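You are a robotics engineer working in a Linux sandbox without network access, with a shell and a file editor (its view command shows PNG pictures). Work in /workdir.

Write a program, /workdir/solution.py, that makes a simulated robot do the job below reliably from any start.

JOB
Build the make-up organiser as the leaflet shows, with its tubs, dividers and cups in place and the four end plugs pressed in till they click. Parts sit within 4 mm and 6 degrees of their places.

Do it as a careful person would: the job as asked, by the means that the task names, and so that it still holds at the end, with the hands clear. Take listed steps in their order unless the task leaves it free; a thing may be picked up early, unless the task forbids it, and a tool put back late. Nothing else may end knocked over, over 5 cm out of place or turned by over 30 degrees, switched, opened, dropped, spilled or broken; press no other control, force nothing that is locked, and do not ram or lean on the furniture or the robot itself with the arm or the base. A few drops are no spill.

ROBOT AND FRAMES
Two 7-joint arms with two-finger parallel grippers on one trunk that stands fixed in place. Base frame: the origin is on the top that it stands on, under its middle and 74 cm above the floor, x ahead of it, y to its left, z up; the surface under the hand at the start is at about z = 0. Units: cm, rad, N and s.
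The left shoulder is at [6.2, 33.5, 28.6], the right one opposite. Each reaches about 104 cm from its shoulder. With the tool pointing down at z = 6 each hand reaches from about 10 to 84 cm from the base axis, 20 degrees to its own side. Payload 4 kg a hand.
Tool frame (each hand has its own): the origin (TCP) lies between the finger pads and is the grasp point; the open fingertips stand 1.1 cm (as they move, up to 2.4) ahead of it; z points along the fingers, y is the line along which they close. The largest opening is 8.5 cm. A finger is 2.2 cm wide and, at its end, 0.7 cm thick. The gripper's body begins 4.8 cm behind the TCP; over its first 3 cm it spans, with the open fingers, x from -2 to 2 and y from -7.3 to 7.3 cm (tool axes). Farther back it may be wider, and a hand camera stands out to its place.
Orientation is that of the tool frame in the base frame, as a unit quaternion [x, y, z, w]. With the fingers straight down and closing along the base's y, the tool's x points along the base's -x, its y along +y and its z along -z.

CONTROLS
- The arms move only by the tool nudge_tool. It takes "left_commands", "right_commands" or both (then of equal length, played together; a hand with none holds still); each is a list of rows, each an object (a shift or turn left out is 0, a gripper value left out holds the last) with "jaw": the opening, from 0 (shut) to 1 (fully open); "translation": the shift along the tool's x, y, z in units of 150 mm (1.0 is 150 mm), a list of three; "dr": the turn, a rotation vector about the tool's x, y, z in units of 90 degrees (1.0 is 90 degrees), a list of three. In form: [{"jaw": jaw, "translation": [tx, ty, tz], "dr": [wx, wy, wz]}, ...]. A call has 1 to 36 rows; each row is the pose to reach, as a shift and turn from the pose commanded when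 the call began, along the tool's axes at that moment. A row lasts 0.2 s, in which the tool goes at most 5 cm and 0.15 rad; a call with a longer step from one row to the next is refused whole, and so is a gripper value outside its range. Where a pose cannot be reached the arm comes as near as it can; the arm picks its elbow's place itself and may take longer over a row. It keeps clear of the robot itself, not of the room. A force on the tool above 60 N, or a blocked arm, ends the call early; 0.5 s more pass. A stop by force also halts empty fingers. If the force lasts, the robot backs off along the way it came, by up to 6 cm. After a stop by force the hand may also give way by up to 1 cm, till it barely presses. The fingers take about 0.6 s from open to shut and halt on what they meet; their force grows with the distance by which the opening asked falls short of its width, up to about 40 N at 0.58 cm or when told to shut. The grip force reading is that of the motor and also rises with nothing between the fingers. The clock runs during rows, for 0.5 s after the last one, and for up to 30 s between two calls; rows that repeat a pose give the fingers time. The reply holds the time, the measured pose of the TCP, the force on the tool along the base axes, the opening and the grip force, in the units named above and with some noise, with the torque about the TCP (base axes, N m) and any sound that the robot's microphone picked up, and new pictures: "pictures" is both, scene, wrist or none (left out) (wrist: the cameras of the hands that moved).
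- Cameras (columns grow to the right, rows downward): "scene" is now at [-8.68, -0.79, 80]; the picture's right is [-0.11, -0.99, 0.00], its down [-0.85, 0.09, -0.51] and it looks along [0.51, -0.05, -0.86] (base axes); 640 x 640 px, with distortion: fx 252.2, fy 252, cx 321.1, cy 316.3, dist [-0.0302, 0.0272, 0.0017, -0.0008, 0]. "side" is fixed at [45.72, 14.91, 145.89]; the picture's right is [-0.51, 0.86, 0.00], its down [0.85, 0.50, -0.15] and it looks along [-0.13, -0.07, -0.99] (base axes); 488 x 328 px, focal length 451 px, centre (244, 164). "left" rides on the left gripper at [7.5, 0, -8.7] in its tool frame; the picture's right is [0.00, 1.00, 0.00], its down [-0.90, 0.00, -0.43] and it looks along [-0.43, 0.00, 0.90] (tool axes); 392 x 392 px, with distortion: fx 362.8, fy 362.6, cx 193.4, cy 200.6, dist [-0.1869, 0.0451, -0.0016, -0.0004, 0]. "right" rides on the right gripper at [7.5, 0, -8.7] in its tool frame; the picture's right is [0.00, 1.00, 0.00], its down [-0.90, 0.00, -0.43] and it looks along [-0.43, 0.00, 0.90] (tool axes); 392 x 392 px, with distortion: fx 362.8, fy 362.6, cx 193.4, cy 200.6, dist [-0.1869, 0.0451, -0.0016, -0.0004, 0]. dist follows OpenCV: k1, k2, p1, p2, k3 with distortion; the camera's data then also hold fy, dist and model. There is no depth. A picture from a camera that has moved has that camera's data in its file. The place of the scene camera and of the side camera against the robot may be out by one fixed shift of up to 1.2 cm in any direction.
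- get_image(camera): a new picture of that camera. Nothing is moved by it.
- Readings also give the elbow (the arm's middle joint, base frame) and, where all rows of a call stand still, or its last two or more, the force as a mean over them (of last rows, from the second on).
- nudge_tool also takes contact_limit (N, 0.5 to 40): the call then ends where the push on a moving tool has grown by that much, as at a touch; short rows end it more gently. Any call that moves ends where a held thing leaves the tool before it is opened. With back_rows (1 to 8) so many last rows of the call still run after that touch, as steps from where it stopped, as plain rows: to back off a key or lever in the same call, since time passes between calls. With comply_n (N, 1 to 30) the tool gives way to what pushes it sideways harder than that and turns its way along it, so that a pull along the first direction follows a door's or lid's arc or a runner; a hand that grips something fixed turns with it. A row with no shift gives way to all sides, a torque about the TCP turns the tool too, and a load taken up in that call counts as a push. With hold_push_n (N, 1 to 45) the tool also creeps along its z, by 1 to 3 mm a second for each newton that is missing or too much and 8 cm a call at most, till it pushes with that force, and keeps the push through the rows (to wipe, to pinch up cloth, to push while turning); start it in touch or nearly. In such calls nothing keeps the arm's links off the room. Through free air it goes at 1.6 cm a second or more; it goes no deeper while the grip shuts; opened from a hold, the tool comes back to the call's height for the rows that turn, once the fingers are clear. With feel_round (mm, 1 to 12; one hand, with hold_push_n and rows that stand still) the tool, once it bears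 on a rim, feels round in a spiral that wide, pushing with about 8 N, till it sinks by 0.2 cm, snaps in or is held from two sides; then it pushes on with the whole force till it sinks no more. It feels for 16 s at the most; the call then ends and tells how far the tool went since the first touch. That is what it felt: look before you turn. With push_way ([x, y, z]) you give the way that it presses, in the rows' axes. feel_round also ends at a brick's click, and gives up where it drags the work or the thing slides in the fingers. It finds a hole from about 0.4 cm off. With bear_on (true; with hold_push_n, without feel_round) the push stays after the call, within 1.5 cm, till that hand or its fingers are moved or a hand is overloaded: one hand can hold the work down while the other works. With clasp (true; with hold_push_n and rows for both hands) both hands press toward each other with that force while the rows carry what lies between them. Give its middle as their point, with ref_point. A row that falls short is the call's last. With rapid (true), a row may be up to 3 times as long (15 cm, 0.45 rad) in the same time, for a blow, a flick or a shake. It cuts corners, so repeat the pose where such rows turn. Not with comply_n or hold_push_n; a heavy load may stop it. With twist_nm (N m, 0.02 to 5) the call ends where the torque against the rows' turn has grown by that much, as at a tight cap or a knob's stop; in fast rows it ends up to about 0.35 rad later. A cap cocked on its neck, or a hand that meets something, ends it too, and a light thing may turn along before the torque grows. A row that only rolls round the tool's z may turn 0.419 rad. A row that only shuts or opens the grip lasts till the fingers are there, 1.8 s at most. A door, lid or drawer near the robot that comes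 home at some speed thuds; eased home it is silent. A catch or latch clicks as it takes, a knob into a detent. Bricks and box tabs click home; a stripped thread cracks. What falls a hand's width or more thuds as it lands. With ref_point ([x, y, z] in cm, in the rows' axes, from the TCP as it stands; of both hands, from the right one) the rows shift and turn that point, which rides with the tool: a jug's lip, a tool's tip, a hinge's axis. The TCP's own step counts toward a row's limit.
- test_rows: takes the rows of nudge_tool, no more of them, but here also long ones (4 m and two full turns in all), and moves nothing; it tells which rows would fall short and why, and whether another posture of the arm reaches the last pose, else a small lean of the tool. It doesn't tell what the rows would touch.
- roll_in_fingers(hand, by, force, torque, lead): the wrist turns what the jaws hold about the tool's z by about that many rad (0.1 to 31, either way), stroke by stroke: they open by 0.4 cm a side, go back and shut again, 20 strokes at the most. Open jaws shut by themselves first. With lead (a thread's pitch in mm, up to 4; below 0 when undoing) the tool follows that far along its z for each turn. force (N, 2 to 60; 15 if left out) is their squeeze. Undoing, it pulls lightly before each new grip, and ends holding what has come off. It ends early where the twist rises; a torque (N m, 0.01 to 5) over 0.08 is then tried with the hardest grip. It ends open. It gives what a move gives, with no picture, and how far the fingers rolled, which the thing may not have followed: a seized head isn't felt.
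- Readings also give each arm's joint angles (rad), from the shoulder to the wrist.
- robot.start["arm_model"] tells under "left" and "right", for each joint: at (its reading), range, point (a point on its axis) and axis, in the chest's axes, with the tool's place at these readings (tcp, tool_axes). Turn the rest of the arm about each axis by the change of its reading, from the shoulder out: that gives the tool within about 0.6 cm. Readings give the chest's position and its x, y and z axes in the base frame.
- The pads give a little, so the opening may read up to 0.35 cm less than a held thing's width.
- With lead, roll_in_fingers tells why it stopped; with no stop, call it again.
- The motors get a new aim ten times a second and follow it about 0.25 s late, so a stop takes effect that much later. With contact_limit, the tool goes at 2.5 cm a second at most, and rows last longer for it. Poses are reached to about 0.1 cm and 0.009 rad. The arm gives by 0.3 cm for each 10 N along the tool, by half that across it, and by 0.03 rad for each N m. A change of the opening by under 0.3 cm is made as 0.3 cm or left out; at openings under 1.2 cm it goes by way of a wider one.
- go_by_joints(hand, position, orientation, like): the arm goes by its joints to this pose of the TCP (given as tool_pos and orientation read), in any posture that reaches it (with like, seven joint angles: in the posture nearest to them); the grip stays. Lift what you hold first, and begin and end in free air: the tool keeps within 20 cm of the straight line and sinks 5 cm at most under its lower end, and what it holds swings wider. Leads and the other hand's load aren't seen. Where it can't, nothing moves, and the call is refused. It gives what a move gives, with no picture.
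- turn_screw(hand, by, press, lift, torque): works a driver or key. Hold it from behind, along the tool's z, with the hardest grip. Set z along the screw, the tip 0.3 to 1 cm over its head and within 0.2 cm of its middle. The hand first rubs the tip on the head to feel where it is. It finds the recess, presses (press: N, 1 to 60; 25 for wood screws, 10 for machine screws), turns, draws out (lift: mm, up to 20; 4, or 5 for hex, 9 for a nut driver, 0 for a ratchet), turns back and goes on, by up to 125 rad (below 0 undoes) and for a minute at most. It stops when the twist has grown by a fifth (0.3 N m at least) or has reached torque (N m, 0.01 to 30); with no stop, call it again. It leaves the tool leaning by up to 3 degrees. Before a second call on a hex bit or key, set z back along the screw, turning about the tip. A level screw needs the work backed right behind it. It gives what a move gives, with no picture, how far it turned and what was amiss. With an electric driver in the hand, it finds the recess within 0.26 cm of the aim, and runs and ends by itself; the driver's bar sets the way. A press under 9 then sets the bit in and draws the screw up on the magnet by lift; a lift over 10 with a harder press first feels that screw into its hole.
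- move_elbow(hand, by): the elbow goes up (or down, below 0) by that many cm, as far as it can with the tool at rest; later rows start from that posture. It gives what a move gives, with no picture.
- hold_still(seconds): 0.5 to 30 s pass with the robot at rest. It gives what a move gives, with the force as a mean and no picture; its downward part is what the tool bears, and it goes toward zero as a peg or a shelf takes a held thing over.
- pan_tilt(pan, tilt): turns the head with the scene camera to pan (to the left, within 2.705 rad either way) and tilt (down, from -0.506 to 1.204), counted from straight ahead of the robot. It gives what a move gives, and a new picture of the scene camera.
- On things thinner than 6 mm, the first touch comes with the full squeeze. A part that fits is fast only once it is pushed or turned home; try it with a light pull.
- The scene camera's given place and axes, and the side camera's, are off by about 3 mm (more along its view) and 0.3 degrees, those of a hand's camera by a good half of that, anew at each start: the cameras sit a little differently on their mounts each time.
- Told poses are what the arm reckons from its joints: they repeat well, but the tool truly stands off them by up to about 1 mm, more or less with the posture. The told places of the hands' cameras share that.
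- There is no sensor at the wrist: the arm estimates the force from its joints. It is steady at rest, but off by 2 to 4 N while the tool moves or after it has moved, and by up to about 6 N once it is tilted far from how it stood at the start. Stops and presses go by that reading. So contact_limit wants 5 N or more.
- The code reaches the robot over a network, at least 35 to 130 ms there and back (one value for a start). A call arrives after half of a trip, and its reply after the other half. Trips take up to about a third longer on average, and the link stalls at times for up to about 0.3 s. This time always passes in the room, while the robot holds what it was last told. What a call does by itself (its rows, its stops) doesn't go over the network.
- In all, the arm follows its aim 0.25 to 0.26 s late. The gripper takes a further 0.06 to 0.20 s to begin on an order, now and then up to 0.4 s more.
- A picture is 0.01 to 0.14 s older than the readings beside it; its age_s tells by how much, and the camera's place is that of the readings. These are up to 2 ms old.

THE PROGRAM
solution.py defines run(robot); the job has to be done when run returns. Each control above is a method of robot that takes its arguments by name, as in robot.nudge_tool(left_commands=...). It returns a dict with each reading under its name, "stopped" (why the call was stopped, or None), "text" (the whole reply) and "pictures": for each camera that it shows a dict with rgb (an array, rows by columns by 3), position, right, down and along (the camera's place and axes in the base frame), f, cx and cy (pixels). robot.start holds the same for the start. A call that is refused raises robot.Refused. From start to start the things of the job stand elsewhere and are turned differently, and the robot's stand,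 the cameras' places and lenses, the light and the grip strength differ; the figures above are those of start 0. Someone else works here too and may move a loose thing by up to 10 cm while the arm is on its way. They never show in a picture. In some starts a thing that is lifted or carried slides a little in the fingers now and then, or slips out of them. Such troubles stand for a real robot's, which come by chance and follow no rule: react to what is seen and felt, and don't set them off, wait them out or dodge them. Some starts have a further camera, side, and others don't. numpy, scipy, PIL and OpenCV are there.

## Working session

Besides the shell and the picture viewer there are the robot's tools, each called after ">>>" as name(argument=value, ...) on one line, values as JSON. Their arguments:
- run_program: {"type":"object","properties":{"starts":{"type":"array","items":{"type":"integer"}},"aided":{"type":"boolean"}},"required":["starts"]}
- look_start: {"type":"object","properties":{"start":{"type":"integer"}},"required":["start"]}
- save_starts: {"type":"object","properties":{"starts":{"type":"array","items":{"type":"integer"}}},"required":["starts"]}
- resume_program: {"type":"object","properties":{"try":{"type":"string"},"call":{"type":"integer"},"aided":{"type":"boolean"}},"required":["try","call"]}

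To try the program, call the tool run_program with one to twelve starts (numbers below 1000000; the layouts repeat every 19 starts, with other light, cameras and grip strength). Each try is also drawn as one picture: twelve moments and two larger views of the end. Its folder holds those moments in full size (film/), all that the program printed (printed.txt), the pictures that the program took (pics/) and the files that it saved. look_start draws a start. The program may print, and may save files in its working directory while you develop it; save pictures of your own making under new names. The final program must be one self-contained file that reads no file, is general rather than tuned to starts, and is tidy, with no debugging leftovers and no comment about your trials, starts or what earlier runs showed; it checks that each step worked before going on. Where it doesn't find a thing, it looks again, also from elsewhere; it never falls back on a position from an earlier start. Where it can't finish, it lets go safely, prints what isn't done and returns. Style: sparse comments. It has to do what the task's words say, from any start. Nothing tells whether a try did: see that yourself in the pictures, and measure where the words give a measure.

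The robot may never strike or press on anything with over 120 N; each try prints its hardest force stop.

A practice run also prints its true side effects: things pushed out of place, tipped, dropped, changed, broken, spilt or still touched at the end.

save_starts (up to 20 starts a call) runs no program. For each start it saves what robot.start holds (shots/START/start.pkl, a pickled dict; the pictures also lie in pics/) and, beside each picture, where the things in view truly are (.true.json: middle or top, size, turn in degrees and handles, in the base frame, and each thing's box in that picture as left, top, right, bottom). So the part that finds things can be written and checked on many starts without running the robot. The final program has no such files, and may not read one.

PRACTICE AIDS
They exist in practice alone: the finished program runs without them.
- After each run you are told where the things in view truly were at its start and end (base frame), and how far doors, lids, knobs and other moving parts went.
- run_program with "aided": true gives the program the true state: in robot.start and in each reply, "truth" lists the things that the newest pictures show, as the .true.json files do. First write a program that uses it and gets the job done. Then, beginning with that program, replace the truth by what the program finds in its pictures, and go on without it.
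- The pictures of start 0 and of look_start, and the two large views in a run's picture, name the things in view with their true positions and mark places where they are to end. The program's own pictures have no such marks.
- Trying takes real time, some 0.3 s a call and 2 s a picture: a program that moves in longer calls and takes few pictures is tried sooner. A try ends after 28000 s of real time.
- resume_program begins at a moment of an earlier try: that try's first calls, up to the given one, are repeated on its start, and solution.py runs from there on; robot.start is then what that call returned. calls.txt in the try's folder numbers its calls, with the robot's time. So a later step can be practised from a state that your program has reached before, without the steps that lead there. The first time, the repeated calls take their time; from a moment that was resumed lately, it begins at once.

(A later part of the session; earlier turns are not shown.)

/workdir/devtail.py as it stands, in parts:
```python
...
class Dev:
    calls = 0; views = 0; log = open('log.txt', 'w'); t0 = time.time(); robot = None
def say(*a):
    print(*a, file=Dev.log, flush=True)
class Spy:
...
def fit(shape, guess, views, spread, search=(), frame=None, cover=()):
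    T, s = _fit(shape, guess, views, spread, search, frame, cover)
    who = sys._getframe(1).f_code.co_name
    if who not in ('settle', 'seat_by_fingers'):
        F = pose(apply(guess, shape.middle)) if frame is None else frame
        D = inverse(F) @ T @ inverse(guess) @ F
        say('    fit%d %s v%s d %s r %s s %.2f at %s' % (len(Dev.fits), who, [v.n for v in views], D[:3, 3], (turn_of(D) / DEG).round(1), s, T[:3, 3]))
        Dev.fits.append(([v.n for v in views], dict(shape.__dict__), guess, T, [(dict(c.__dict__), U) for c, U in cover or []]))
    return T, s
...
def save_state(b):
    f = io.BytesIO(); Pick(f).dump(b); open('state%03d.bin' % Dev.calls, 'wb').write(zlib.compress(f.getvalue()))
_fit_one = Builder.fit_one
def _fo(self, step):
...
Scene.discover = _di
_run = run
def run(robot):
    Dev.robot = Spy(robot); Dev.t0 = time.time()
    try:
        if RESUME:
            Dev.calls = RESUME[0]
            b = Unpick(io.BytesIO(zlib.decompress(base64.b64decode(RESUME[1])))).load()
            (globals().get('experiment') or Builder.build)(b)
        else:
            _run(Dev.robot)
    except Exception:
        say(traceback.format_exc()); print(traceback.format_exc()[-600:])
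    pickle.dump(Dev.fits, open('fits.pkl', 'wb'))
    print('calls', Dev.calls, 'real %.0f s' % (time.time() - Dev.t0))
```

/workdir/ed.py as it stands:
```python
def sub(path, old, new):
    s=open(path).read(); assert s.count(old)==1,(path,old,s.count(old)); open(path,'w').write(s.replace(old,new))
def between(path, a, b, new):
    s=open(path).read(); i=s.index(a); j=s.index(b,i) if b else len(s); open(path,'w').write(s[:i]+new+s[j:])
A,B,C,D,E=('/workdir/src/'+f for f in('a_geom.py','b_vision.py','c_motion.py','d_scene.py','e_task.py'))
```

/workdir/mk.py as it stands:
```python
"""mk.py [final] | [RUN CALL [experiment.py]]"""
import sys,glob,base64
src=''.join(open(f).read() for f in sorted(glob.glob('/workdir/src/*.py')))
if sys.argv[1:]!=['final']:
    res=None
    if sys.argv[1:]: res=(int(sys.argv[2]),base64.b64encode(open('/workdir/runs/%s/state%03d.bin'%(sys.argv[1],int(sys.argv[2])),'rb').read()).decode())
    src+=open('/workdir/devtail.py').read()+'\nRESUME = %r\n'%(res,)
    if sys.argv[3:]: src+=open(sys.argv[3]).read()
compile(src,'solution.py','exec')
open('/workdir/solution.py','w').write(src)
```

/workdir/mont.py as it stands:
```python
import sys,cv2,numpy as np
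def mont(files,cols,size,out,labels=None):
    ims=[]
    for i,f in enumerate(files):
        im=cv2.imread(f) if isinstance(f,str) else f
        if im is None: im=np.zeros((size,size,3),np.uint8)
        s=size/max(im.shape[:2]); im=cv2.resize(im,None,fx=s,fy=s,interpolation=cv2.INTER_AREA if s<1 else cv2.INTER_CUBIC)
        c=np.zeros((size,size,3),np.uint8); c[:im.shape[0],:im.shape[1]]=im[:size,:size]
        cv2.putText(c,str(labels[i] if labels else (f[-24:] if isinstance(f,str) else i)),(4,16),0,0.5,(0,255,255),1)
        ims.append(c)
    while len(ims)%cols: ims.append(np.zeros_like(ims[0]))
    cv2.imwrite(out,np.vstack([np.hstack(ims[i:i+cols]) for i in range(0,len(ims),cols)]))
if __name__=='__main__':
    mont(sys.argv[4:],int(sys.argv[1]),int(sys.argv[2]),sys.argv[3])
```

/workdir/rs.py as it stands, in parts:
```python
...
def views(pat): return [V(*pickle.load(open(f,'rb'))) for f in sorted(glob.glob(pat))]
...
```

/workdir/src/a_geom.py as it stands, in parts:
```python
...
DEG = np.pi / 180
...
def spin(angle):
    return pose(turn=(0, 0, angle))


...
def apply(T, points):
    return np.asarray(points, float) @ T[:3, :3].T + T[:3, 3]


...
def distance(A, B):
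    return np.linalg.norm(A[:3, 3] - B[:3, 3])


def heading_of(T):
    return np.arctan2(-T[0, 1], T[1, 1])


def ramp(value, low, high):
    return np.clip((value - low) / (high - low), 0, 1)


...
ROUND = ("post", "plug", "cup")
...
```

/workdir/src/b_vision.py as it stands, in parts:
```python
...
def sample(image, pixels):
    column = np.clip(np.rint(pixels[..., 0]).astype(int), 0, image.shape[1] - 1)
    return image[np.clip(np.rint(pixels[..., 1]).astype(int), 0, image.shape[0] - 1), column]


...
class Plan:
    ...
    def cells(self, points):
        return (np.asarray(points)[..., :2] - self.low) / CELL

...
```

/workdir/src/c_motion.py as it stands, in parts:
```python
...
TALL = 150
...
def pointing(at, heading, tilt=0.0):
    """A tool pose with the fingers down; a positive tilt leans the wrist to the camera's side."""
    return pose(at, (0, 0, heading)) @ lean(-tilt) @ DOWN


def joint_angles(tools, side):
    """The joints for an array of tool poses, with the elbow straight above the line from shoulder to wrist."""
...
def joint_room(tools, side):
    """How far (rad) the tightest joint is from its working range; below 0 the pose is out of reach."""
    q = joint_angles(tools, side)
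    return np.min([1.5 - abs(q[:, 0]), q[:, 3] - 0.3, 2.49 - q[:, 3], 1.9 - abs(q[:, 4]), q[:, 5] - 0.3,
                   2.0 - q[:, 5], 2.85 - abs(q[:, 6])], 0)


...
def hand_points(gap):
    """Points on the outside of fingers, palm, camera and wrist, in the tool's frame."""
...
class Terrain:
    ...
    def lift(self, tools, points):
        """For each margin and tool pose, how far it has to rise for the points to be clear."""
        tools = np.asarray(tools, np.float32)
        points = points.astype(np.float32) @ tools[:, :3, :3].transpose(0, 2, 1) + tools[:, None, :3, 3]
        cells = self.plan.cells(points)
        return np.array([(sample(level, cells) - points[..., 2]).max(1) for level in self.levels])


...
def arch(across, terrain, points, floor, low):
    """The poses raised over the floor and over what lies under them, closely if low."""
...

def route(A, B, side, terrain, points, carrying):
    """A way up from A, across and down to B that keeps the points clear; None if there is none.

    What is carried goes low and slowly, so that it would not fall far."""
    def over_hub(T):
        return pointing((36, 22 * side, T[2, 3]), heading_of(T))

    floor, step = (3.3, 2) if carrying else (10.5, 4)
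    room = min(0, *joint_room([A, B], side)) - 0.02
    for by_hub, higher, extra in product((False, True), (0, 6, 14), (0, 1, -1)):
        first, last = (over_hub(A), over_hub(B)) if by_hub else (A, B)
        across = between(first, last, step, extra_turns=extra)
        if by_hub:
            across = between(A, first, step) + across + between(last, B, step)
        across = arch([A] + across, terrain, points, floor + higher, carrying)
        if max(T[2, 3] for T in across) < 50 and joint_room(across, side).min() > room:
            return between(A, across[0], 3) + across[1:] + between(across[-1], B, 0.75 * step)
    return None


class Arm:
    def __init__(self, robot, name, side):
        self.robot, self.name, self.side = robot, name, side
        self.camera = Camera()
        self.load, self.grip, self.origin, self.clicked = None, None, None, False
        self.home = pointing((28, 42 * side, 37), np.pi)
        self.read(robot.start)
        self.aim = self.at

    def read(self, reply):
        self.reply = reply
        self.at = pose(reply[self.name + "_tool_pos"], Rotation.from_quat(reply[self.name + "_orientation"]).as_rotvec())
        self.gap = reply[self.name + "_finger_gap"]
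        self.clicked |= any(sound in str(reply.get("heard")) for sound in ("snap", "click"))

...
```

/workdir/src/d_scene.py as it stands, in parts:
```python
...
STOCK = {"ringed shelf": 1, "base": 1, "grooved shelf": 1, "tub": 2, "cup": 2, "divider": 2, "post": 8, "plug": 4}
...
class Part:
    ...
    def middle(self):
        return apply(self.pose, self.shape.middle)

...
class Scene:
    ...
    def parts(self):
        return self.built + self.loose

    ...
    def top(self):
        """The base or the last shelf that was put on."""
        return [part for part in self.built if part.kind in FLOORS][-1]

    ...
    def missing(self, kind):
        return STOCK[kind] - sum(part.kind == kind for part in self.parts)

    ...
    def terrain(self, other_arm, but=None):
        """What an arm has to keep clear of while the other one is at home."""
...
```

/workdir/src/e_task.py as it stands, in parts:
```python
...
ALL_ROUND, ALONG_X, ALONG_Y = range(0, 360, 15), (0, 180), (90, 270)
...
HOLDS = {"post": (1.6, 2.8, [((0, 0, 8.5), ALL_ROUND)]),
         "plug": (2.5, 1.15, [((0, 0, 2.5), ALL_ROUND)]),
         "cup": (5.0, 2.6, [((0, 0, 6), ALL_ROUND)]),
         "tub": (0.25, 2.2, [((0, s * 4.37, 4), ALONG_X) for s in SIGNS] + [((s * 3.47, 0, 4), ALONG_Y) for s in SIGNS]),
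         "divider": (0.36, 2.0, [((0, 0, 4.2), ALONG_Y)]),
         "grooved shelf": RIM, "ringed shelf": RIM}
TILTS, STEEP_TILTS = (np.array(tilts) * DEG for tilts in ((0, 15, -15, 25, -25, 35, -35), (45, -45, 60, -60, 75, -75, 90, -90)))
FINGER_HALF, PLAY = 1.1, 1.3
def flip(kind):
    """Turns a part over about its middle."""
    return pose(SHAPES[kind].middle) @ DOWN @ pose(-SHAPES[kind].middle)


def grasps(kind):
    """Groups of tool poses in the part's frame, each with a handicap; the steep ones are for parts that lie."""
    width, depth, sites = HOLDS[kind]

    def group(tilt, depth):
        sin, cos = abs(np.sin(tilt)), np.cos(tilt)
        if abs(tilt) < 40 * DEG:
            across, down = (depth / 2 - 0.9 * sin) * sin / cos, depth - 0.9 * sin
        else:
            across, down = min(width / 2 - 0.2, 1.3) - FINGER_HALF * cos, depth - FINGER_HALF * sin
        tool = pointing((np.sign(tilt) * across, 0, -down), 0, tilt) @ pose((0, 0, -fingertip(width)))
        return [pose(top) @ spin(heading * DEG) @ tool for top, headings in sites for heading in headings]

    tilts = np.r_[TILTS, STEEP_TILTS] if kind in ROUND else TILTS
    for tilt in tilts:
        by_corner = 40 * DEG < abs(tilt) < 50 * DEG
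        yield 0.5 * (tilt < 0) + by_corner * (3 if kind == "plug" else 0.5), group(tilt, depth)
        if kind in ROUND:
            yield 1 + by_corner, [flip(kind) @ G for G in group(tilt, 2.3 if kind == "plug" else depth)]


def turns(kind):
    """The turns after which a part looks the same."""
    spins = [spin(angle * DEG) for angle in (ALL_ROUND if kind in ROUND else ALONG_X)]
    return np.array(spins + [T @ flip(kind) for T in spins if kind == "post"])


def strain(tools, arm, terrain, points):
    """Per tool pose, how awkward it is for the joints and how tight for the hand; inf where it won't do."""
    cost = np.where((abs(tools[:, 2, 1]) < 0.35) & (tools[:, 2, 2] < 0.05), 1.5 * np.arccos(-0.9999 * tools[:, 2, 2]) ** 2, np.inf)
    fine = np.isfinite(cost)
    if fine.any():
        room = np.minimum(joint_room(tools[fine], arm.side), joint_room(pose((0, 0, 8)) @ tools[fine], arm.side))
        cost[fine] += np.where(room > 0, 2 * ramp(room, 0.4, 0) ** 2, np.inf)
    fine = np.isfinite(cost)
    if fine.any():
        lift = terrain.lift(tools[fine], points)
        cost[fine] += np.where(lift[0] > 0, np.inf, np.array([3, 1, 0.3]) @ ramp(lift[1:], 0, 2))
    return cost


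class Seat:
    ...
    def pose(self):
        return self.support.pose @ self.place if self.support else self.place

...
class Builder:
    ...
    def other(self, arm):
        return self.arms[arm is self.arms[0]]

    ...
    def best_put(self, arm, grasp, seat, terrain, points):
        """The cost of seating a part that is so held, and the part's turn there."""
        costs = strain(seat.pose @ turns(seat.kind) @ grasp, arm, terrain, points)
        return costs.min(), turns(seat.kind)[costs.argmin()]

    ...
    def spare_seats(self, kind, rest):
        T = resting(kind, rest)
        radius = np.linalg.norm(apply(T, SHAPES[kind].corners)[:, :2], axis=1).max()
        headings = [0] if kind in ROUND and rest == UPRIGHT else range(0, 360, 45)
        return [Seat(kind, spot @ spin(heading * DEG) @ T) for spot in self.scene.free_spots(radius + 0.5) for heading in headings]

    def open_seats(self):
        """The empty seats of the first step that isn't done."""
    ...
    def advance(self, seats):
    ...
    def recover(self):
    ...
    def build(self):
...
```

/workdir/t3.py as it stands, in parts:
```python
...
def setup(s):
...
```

```bash
cd /workdir && python3 - <<'EOF'
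from ed import *
T='/workdir/devtail.py'
between(T,'_fit_one = Builder.fit_one','_run = run','''_advance = Builder.advance
def _ad(self, seats):
    save_state(self); say('== %s after call %d' % (seats[0].kind, Dev.calls)); return _advance(self, seats)
Builder.advance = _ad
_recover = Builder.recover
def _re(self):
    save_state(self); say('== recover after call %d' % Dev.calls); return _recover(self)
Builder.recover = _re
def tl(T): return round(np.sign(-T[2, 0]) * np.arccos(-T[2, 2] * .99999) / DEG)
def ps(p): return '%s%d%s%s' % (p.kind[:3], 100 * p.score, p.middle.round(1), '' if p.pose[2, 2] > .999 else '/%.0f' % (np.arccos(max(-1, p.pose[2, 2])) / DEG))
_pick = Builder.pick
def _pi(self, arm, part, G, w):
    say('   job', arm.name, ps(part), 'tilt', tl(part.pose @ G), 'in part', tl(G)); return _pick(self, arm, part, G, w)
Builder.pick = _pi
_discover = Scene.discover
def _di(self, views, platform=None):
    old = list(self.parts); r = _discover(self, views, platform); new = [p for p in self.parts if p not in old]
    say('   found v%s-%s on %s:' % (views[0].n if views else '', views[-1].n if views else '', platform and platform.kind), ' '.join(map(ps, new)) if len(new) < 9 else len(new), 'DOUBT', ' '.join(map(ps, r[:4])), 'MISSING', [k for k in STOCK if self.missing(k)]); return r
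Scene.discover = _di
_print = print
def print(*a, **k):
    if k: return _print(*a, **k)
    say('!!', *a); _print('#%d' % Dev.calls, *a)
''')
sub(T,"if who not in ('settle', 'seat_by_fingers'):","if who not in ('settle', 'seat_by_fingers') and (who != 'check_grip' or spread[2] < .1):")
sub(T,"def say(*a):\n    print(*a","def say(*a):\n    _print(*a")
sub(T,"(globals().get('experiment') or Builder.build)(b)","for a in b.arms: a.read(Dev.robot.start)\n            (globals().get('experiment') or resume)(b)")
sub(T,"_run = run\n","""def resume(b):
    if not hasattr(b, 'fine'): pass
    b.build(); b.recover(); print('built', len(b.scene.built))
_run = run
""")
sub(T,"say(traceback.format_exc()); print(traceback.format_exc()[-600:])","say(traceback.format_exc()); _print(traceback.format_exc()[-200:])")
EOF
export OMP_NUM_THREADS=1 OPENBLAS_NUM_THREADS=1; (python3 t3.py 0 1 2 3 4 5 6 9  > v/a.txt 2>&1 &  python3 t3.py 10 11 12 13 14 15 16 17 18 > v/b.txt 2>&1; wait); cat v/a.txt v/b.txt | sed -E 's/-?[0-9]>0/0/g'; python3 mk.py
```

```text
0 12+16 tuR15 tuL15 poL15 poL15 poL15 poL25 grL0 diL15 diR15 poR15 poR15 poR25 poR25 riR0 plR15 plL0 plL25 plR35 cuR0 cuL0 rows 1952 22s
1 12+15 tuR25 tuL15 poL15 poL15 poL25 poL25 grL0 diL25 diR15 poR15 poR15 poR25 poR25 riR15 plR15 plL25 plL35 plR25 cuR15 cuL0 rows 2214 22s
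2 12+15 tuL15 tuR35 poR25 poR25 poL15 poL25 grL0 diR25 diL35 poL25 poL25 poR25 poR35 riR0 plR15 plR25 plL25 plL35 cuL15 cuR0 rows 2200 22s
3 12+15 tuR25 tuL25 poL25 poL25 poR25 poR25 grL15 diR25 diR15 !!the right arm finds no free way rows 1129 12s
4 12+16 tuR25 tuL25 poL25 poL25 poR25 poR25 grL15 diL25 diR25 poR25 poR35 poL25 poL35 riR0 plR15 plL15 plL25 plR25 cuR15 cuL15 rows 2208 23s
5 12+16 tuR15 tuL15 poL15 poL15 poR15 poR15 grL0 diL15 diR15 poR25 poR25 poL25 poL25 riR0 plR15 plR15 plL15 plL15 cuL15 cuR0 rows 2019 24s
6 12+16 tuL15 tuR25 poR25 poR25 poL25 poL25 grL0 diR25 diL25 poL35 poL35 poR35 poR35 riR17>15 plR25 plL35 plL25 plL35 cuL15 cuR15 rows 2128 23s
9 12+15 tuL15 tuR25 poR15 poR15 poL15 poL15 grL0 diL25 diR15 poR25 poR25 poL25 poL25 riR0 plR15 plR25 plL25 plL35 cuL15 cuR0 rows 2337 21s
10 12+15 tuR25 tuL25 poL25 poL25 poR25 poR25 grL0 diL25 diR25 poR35 poR25 poL35 poL35 riR16>15 plR15 plR15 plL25 plL25 cuR15 cuL25 rows 2460 22s
11 12+16 tuR25 tuL25 poR25 poR25 poR25 poR35 grL0 diR25 diL25 poL25 poL25 poL35 poL35 riR0 plR15 plL15 plL25 plR25 cuR15 cuL15 rows 1943 22s
12 12+16 tuL25 tuR25 poR25 poR25 poL25 poL25 grL0 diL25 diR25 poR25 poR35 poL25 poL35 riR0 plR15 plL15 plR15 plL25 cuL15 cuR15 rows 2045 22s
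13 12+15 tuL15 tuR15 poR15 poR15 poL15 poL15 grL0 diL15 diR15 poR25 !!the right arm finds no free way rows 1327 15s
14 12+15 tuL15 tuR15 poR15 poR15 poL15 poL15 grL0 diL15 diR15 poR25 poR25 poL15 poL25 riR0 plR15 plR15 plL15 plL25 cuL15 cuR0 rows 2252 23s
15 12+15 tuL15 tuR25 poR15 poR25 poL15 poL15 grL0 diL25 diR25 poR25 poR25 poL25 poL25 riR0 plL15 plL35 plR15 plL25 cuR15 cuL15 rows 1907 24s
16 12+16 tuR15 tuL15 poL15 poL15 poR15 poR15 grL0 diL15 diR15 poR25 poR25 poL25 poL25 riR0 plR15 plR15 plL15 plL15 cuL15 cuR15 rows 2463 24s
17 12+15 tuL15 tuR35 poR15 poR25 poL15 poL15 grL0 diL25 diR15 poR25 poR25 poL25 poL25 riR0 plR15 plL15 plL25 plR15 cuR0 cuL15 rows 2054 21s
18 12+16 tuL15 tuR15 poR25 poR25 poL15 poL15 grL15 diL25 diR25 poL25 poL25 poR35 poR35 riR0 plL15 plR15 plR15 plL25 cuL15 cuR15 rows 2008 21s
```

```bash
cd /workdir && cat > t5.py <<'E'
import dev,traceback
from t3 import *
_route=dev.route
def route2(A,B,side,terrain,points,c):
    r=_route(A,B,side,terrain,points,c)
    if r is None and B[2,3]!=35: print(c,"A",A[:3,3],tl(A),joint_angles([A],side)[0],terrain.lift([A],points)[:,0],"\nB",B[:3,3],tl(B),joint_angles([B],side)[0],terrain.lift([B],points)[:,0])
    return r
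dev.route=route2
for s in map(int,sys.argv[1:]):
    b=setup(s)
    try:
      while b.open_seats(): b.advance(b.open_seats())
    except Trouble as e: print(b.o,traceback.format_exc()[-700:-250], b.scene.left,b.scene.right,b.scene.far)
E
python3 t5.py 3 13
```

```text
False A [34.86 -2.93 26.93] 15 [ 0.64  0.2   0.    1.8  -0.26  1.01 -2.03] [-14.77 -14.36 -11.41 -10.62] 
B [25.54 26.41 17.23] 15 [1.38 0.82 0.   1.08 0.28 1.2  1.67] [124.71 130.93 131.28 134.16]
3 tuL25 tuR25 poR25 poR25 poL25 poL25 grL15 diR25 diR15 e b.open_seats(): b.advance(b.open_seats())
                          ~~~~~~~~~^^^^^^^^^^^^^^^^
  File "<string>", line 1461, in advance
  File "/workdir/t3.py", line 21, in fit_part
    b.look_at(arm,seat.pose@turn@G,seat.support); pick(arm,part,G,HOLDS[part.kind][0]); put(arm,seat,turn)
                                                  ~~~~^^^^^^^^^^^^^^^^^^^^^^^^^^^^^^^^
  File "/workdir/t3.py", line 13, in pick
    b.look_at(arm,part.pose@G,p 60 -55 67.00000000000006
False A [46.51 17.53 24.5 ] 25 [1.01 0.61 0.   1.3  0.32 0.89 2.37] [-10.22 -10.    -8.47  -7.87] 
B [42.95 -2.75 25.33] 25 [ 0.46  0.29  0.    1.8  -0.48  0.86 -1.88] [-13.08 -12.23 -11.88 -11.28]
13 tuL15 tuR15 poR15 poR15 poL15 poL15 grL2>0 diL15 diR15 poR25 Traceback (most recent call last):
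  File "/workdir/t5.py", line 12, in <module>
    while b.open_seats(): b.advance(b.open_seats())
                          ~~~~~~~~~^^^^^^^^^^^^^^^^
  File "<string>", line 1461, in advance
  File "/workdir/t3.py", line 21, in fit_part
    b.look_at(arm,seat.pose@turn@G,seat.support); pick(arm,part,G,HOLDS 62.27381882540149 -55.30981209666736 72.20000000000005
```

```bash
cd /workdir && python3 - <<'EOF'
from ed import *
between(C,'def route(','class Arm:','''def route(A, B, side, terrain, points, carrying):
    """A way up from A, across and down to B that keeps the points clear; None if there is none.

    What is carried goes low and slowly, so that it would not fall far."""
    def leg(start, end):
        ways = [between(start, end, step, extra_turns=extra) for extra in (0, 1, -1)]
        return max(ways, key=lambda way: min(room, joint_room(way, side).min()))

    floor, step = (3.3, 2) if carrying else (10.5, 4)
    room = min(0, *joint_room([A, B], side)) - 0.02
    hub = pointing((38, 20 * side, max(A[2, 3], B[2, 3])), np.pi)
    for stops, higher in product(([A, B], [A, hub, B]), (0, 6, 14)):
        across = [A] + [T for start, end in zip(stops, stops[1:]) for T in leg(start, end)]
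        across = arch(across, terrain, points, floor + higher, carrying)
        if max(T[2, 3] for T in across) < 50 and joint_room(across, side).min() > room:
            return between(A, across[0], 3) + across[1:] + between(across[-1], B, 0.75 * step)
    return None


''')
sub(E,'np.where(lift[0] > 0, np.inf,','np.where((lift[0] > 0) | (lift[-1] > TALL / 2), np.inf,')
EOF
cat > t6.py <<'E'
from t3 import *
b=setup(3)
for i in range(8): b.advance(b.open_seats())
print(b.o); seat=b.open_seats()[0]; part=[p for p in b.scene.loose if p.kind=='divider'][0]; arm=b.arms[0]
print(part.middle, seat.pose[:3,3], heading_of(seat.pose)/DEG,heading_of(part.pose)/DEG)
pts=hand_points(.36+PLAY)
for h,g in grasps('divider'):
    g=np.array(g); print(tl(g[0]), strain(part.pose@g,arm,b.terrain(arm,part),pts), joint_room(part.pose@g,1), [strain(seat.pose@turns('divider')@G,arm,b.terrain(arm),pts) for G in g[:1]])
print(joint_angles(part.pose@np.array(next(grasps('divider'))[1]),1))
E
python3 t6.py; python3 t5.py 3 13
```

```text
3 tuL25 tuR25 poR25 poR25 poL25 poL25 grL15 diR25
[25.96 26.41  2.57] [37.73  5.11  9.69] 3.7975560533825634 90.04612413033907
0 [inf inf] [-0.16 -0.16] [array([0., 0.])]
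15 [inf inf] [ 0.14 -0.93] [array([0.1, 0.2])]
-15 [inf inf] [-0.93 -0.17] [array([0.2 , 0.29])]
25 [inf inf] [ 0.29 -0.92] [array([0.29, 0.54])]
-25 [inf inf] [-0.92 -0.2 ] [array([0.54, 0.78])]
35 [inf inf] [ 0.44 -0.65] [array([0.7 , 0.92])]
-35 [inf inf] [-0.65 -0.22] [array([0.92, 1.29])]
[[ 0.32  0.41  0.    2.6   0.    0.14 -0.32]
 [ 0.32  0.41  0.    2.6   0.    0.14  2.82]]
3 tuL25 tuR25 poR25 poR25 poL25 poL25 grL15 diR25 Traceback (most recent call last):
  File "/workdir/t5.py", line 12, in 60 -55 67.00000000000006
```

```bash
cd /workdir && python3 - <<'EOF'
from ed import *
between(E,'    def jobs(','    def spare_seats(','''    def best_picks(self, arm, parts, points):
        """For each way of holding such a part, the cost of the easiest pick, the part and the grasp."""
        picks = {}
        for part in parts:
            terrain = self.terrain(arm, part)
            crossing = 4 * ramp(-arm.side * part.middle[1], 0, 25)
            # posts that stand in the way of a divider go first
            later = 0.15 * min([distance(part.pose, other.pose) for other in self.scene.loose if other.kind == "divider"] + [12])
            for n, (handicap, group) in enumerate(grasps(part.kind)):
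                costs = strain(part.pose @ np.array(group), arm, terrain, points) + handicap + crossing + later
                for i, cost in enumerate(costs + self.in_a_row * self.dice.random(len(costs))):
                    way = n, 0 if part.kind in ROUND else i
                    if cost < picks.get(way, [np.inf])[0]:
                        picks[way] = cost, part, group[i]
        return picks.values()

    def jobs(self, parts, seats):
        """The ways to bring one of the parts to one of the seats, easiest first: arm, part, grasp, seat, turn."""
        options, points = [], hand_points(HOLDS[parts[0].kind][0] + PLAY)
        for arm in self.arms:
            terrain = self.terrain(arm, parts[0] if len(parts) == 1 else None)
            for (cost, part, grasp), seat in product(self.best_picks(arm, parts, points), seats):
                put, turn = self.best_put(arm, grasp, seat, terrain, points)
                options.append((cost + put + 0.3 * (distance(arm.aim, arm.home) < 1), arm, part, grasp, seat, turn))
        return [job for cost, *job in sorted(options, key=lambda option: option[0]) if cost < np.inf]

''')
EOF
export OMP_NUM_THREADS=1 OPENBLAS_NUM_THREADS=1; (python3 t3.py 0 1 2 3 4 5 6 7 9  > v/a.txt 2>&1 &  python3 t3.py 10 11 12 13 14 15 16 17 18 > v/b.txt 2>&1; wait); cat v/a.txt v/b.txt | sed -E 's/-?[0-9]>0/0/g' | awk '{printf "%s %s %s %s|", $1,$(NF-3),$(NF-2),$(NF-1)}'; grep '!!' v/a.txt v/b.txt; python3 mk.py
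```

```text
0 cuL0 rows 2026|1 cuL0 rows 2442|2 cuR0 rows 2250|3 place rows 1081|4 cuL15 rows 2229|5 cuR0 rows 2033|6 cuR15 rows 2172|7 cuR0 rows 1963|9 cuR0 rows 2318|10 cuL25 rows 2617|11 cuL15 rows 1977|12 cuR15 rows 2111|13 cuL15 rows 2531|14 cuR0 rows 2338|15 cuL15 rows 1955|16 cuR15 rows 2560|17 cuL15 rows 2025|18 cuR15 rows 2036|v/a.txt:3 12+15 tuR25 tuL25 poL25 poL15 poR25 poR25 grL15 diR25 !!no divider can be brought to its place rows 1081 13s
```

```bash
cd /workdir && cat > t6.py <<'E'
from t3 import *
b=setup(3)
for i in range(8): b.advance(b.open_seats())
seat=b.open_seats()[0]; part=[p for p in b.scene.loose if p.kind=='divider'][0]; arm=b.arms[0]
print([(p.kind[:3],p.middle.round(0)) for p in b.scene.loose+b.scene.built[:1] if p.middle[1]>0])
pts=hand_points(.36+PLAY); ter=b.terrain(arm,part)
for h,g in list(grasps('divider'))[1::2]:
    T=part.pose@g[0]; P=apply(T,pts); l=sample(ter.levels[0],ter.plan.cells(P))-P[:,2]; print(tl(T),l.max(),P[l.argmax()],pts[l.argmax()],ter.lift([T],pts)[:,0])
E
python3 t6.py
```

```text
[('cup', array([44., 19.,  4.])), ('div', array([26., 26.,  3.])), ('plu', array([27., 23.,  2.])), ('plu', array([31., 16.,  1.])), ('pos', array([23., 32.,  5.])), ('pos', array([23., 37.,  5.])), ('bas', array([34.,  5.,  1.]))]
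15 0.2520255921466208 [26.81 24.88  2.61] [1.1  1.53 2.41] [0.25 0.78 1.13 3.14]
25 0.2843924393896766 [26.66 24.88  2.58] [1.1  1.53 2.41] [0.28 0.81 1.16 2.92]
35 0.3140514863852579 [26.52 24.88  2.55] [1.1  1.53 2.41] [0.31 0.84 1.19 1.79]
```

```bash
cd /workdir && python3 - <<'EOF'
from ed import *
sub(E,'"divider": (0.36, 2.0, [((0, 0, 4.2), ALONG_Y)]),','"divider": (0.36, 2.0, [((0, y, 4.2), ALONG_Y) for y in (0, 2, -2, 3.5, -3.5)]),')
between(E,'    tilts = np.r_[TILTS','def turns(','''    off_centre = np.array([0.15 * np.hypot(*top[:2]) for top, headings in sites for _ in headings])
    for tilt in np.r_[TILTS, STEEP_TILTS] if kind in ROUND else TILTS:
        by_corner = 40 * DEG < abs(tilt) < 50 * DEG
        yield off_centre + 0.5 * (tilt < 0) + by_corner * (3 if kind == "plug" else 0.5), group(tilt, depth)
        if kind in ROUND:
            yield 1 + by_corner, flip(kind) @ group(tilt, 2.3 if kind == "plug" else depth)


''')
sub(E,'return [pose(top) @ spin(heading * DEG) @ tool for top, headings in sites for heading in headings]','return np.array([pose(top) @ spin(heading * DEG) @ tool for top, headings in sites for heading in headings])')
sub(E,'part.pose @ np.array(group)','part.pose @ group')
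EOF
python3 t3.py 3 8; python3 mk.py
```

```text
3 12+15 tuR25 tuL25 poL25 poL15 poR25 poR25 grL15 diR25 diL25 poL25 poL25 poR35 poR35 riR16>15 plR15 plR15 plL35 plL-15 cuR15 cuL15 rows 1993 24s
8 12+16 tuR25 tuL25 poL25 poL35 poR25 poR25 grL2>0 diL25 diR25 poR35 poR35 poL35 !!no post is to be found rows 1329 15s
```

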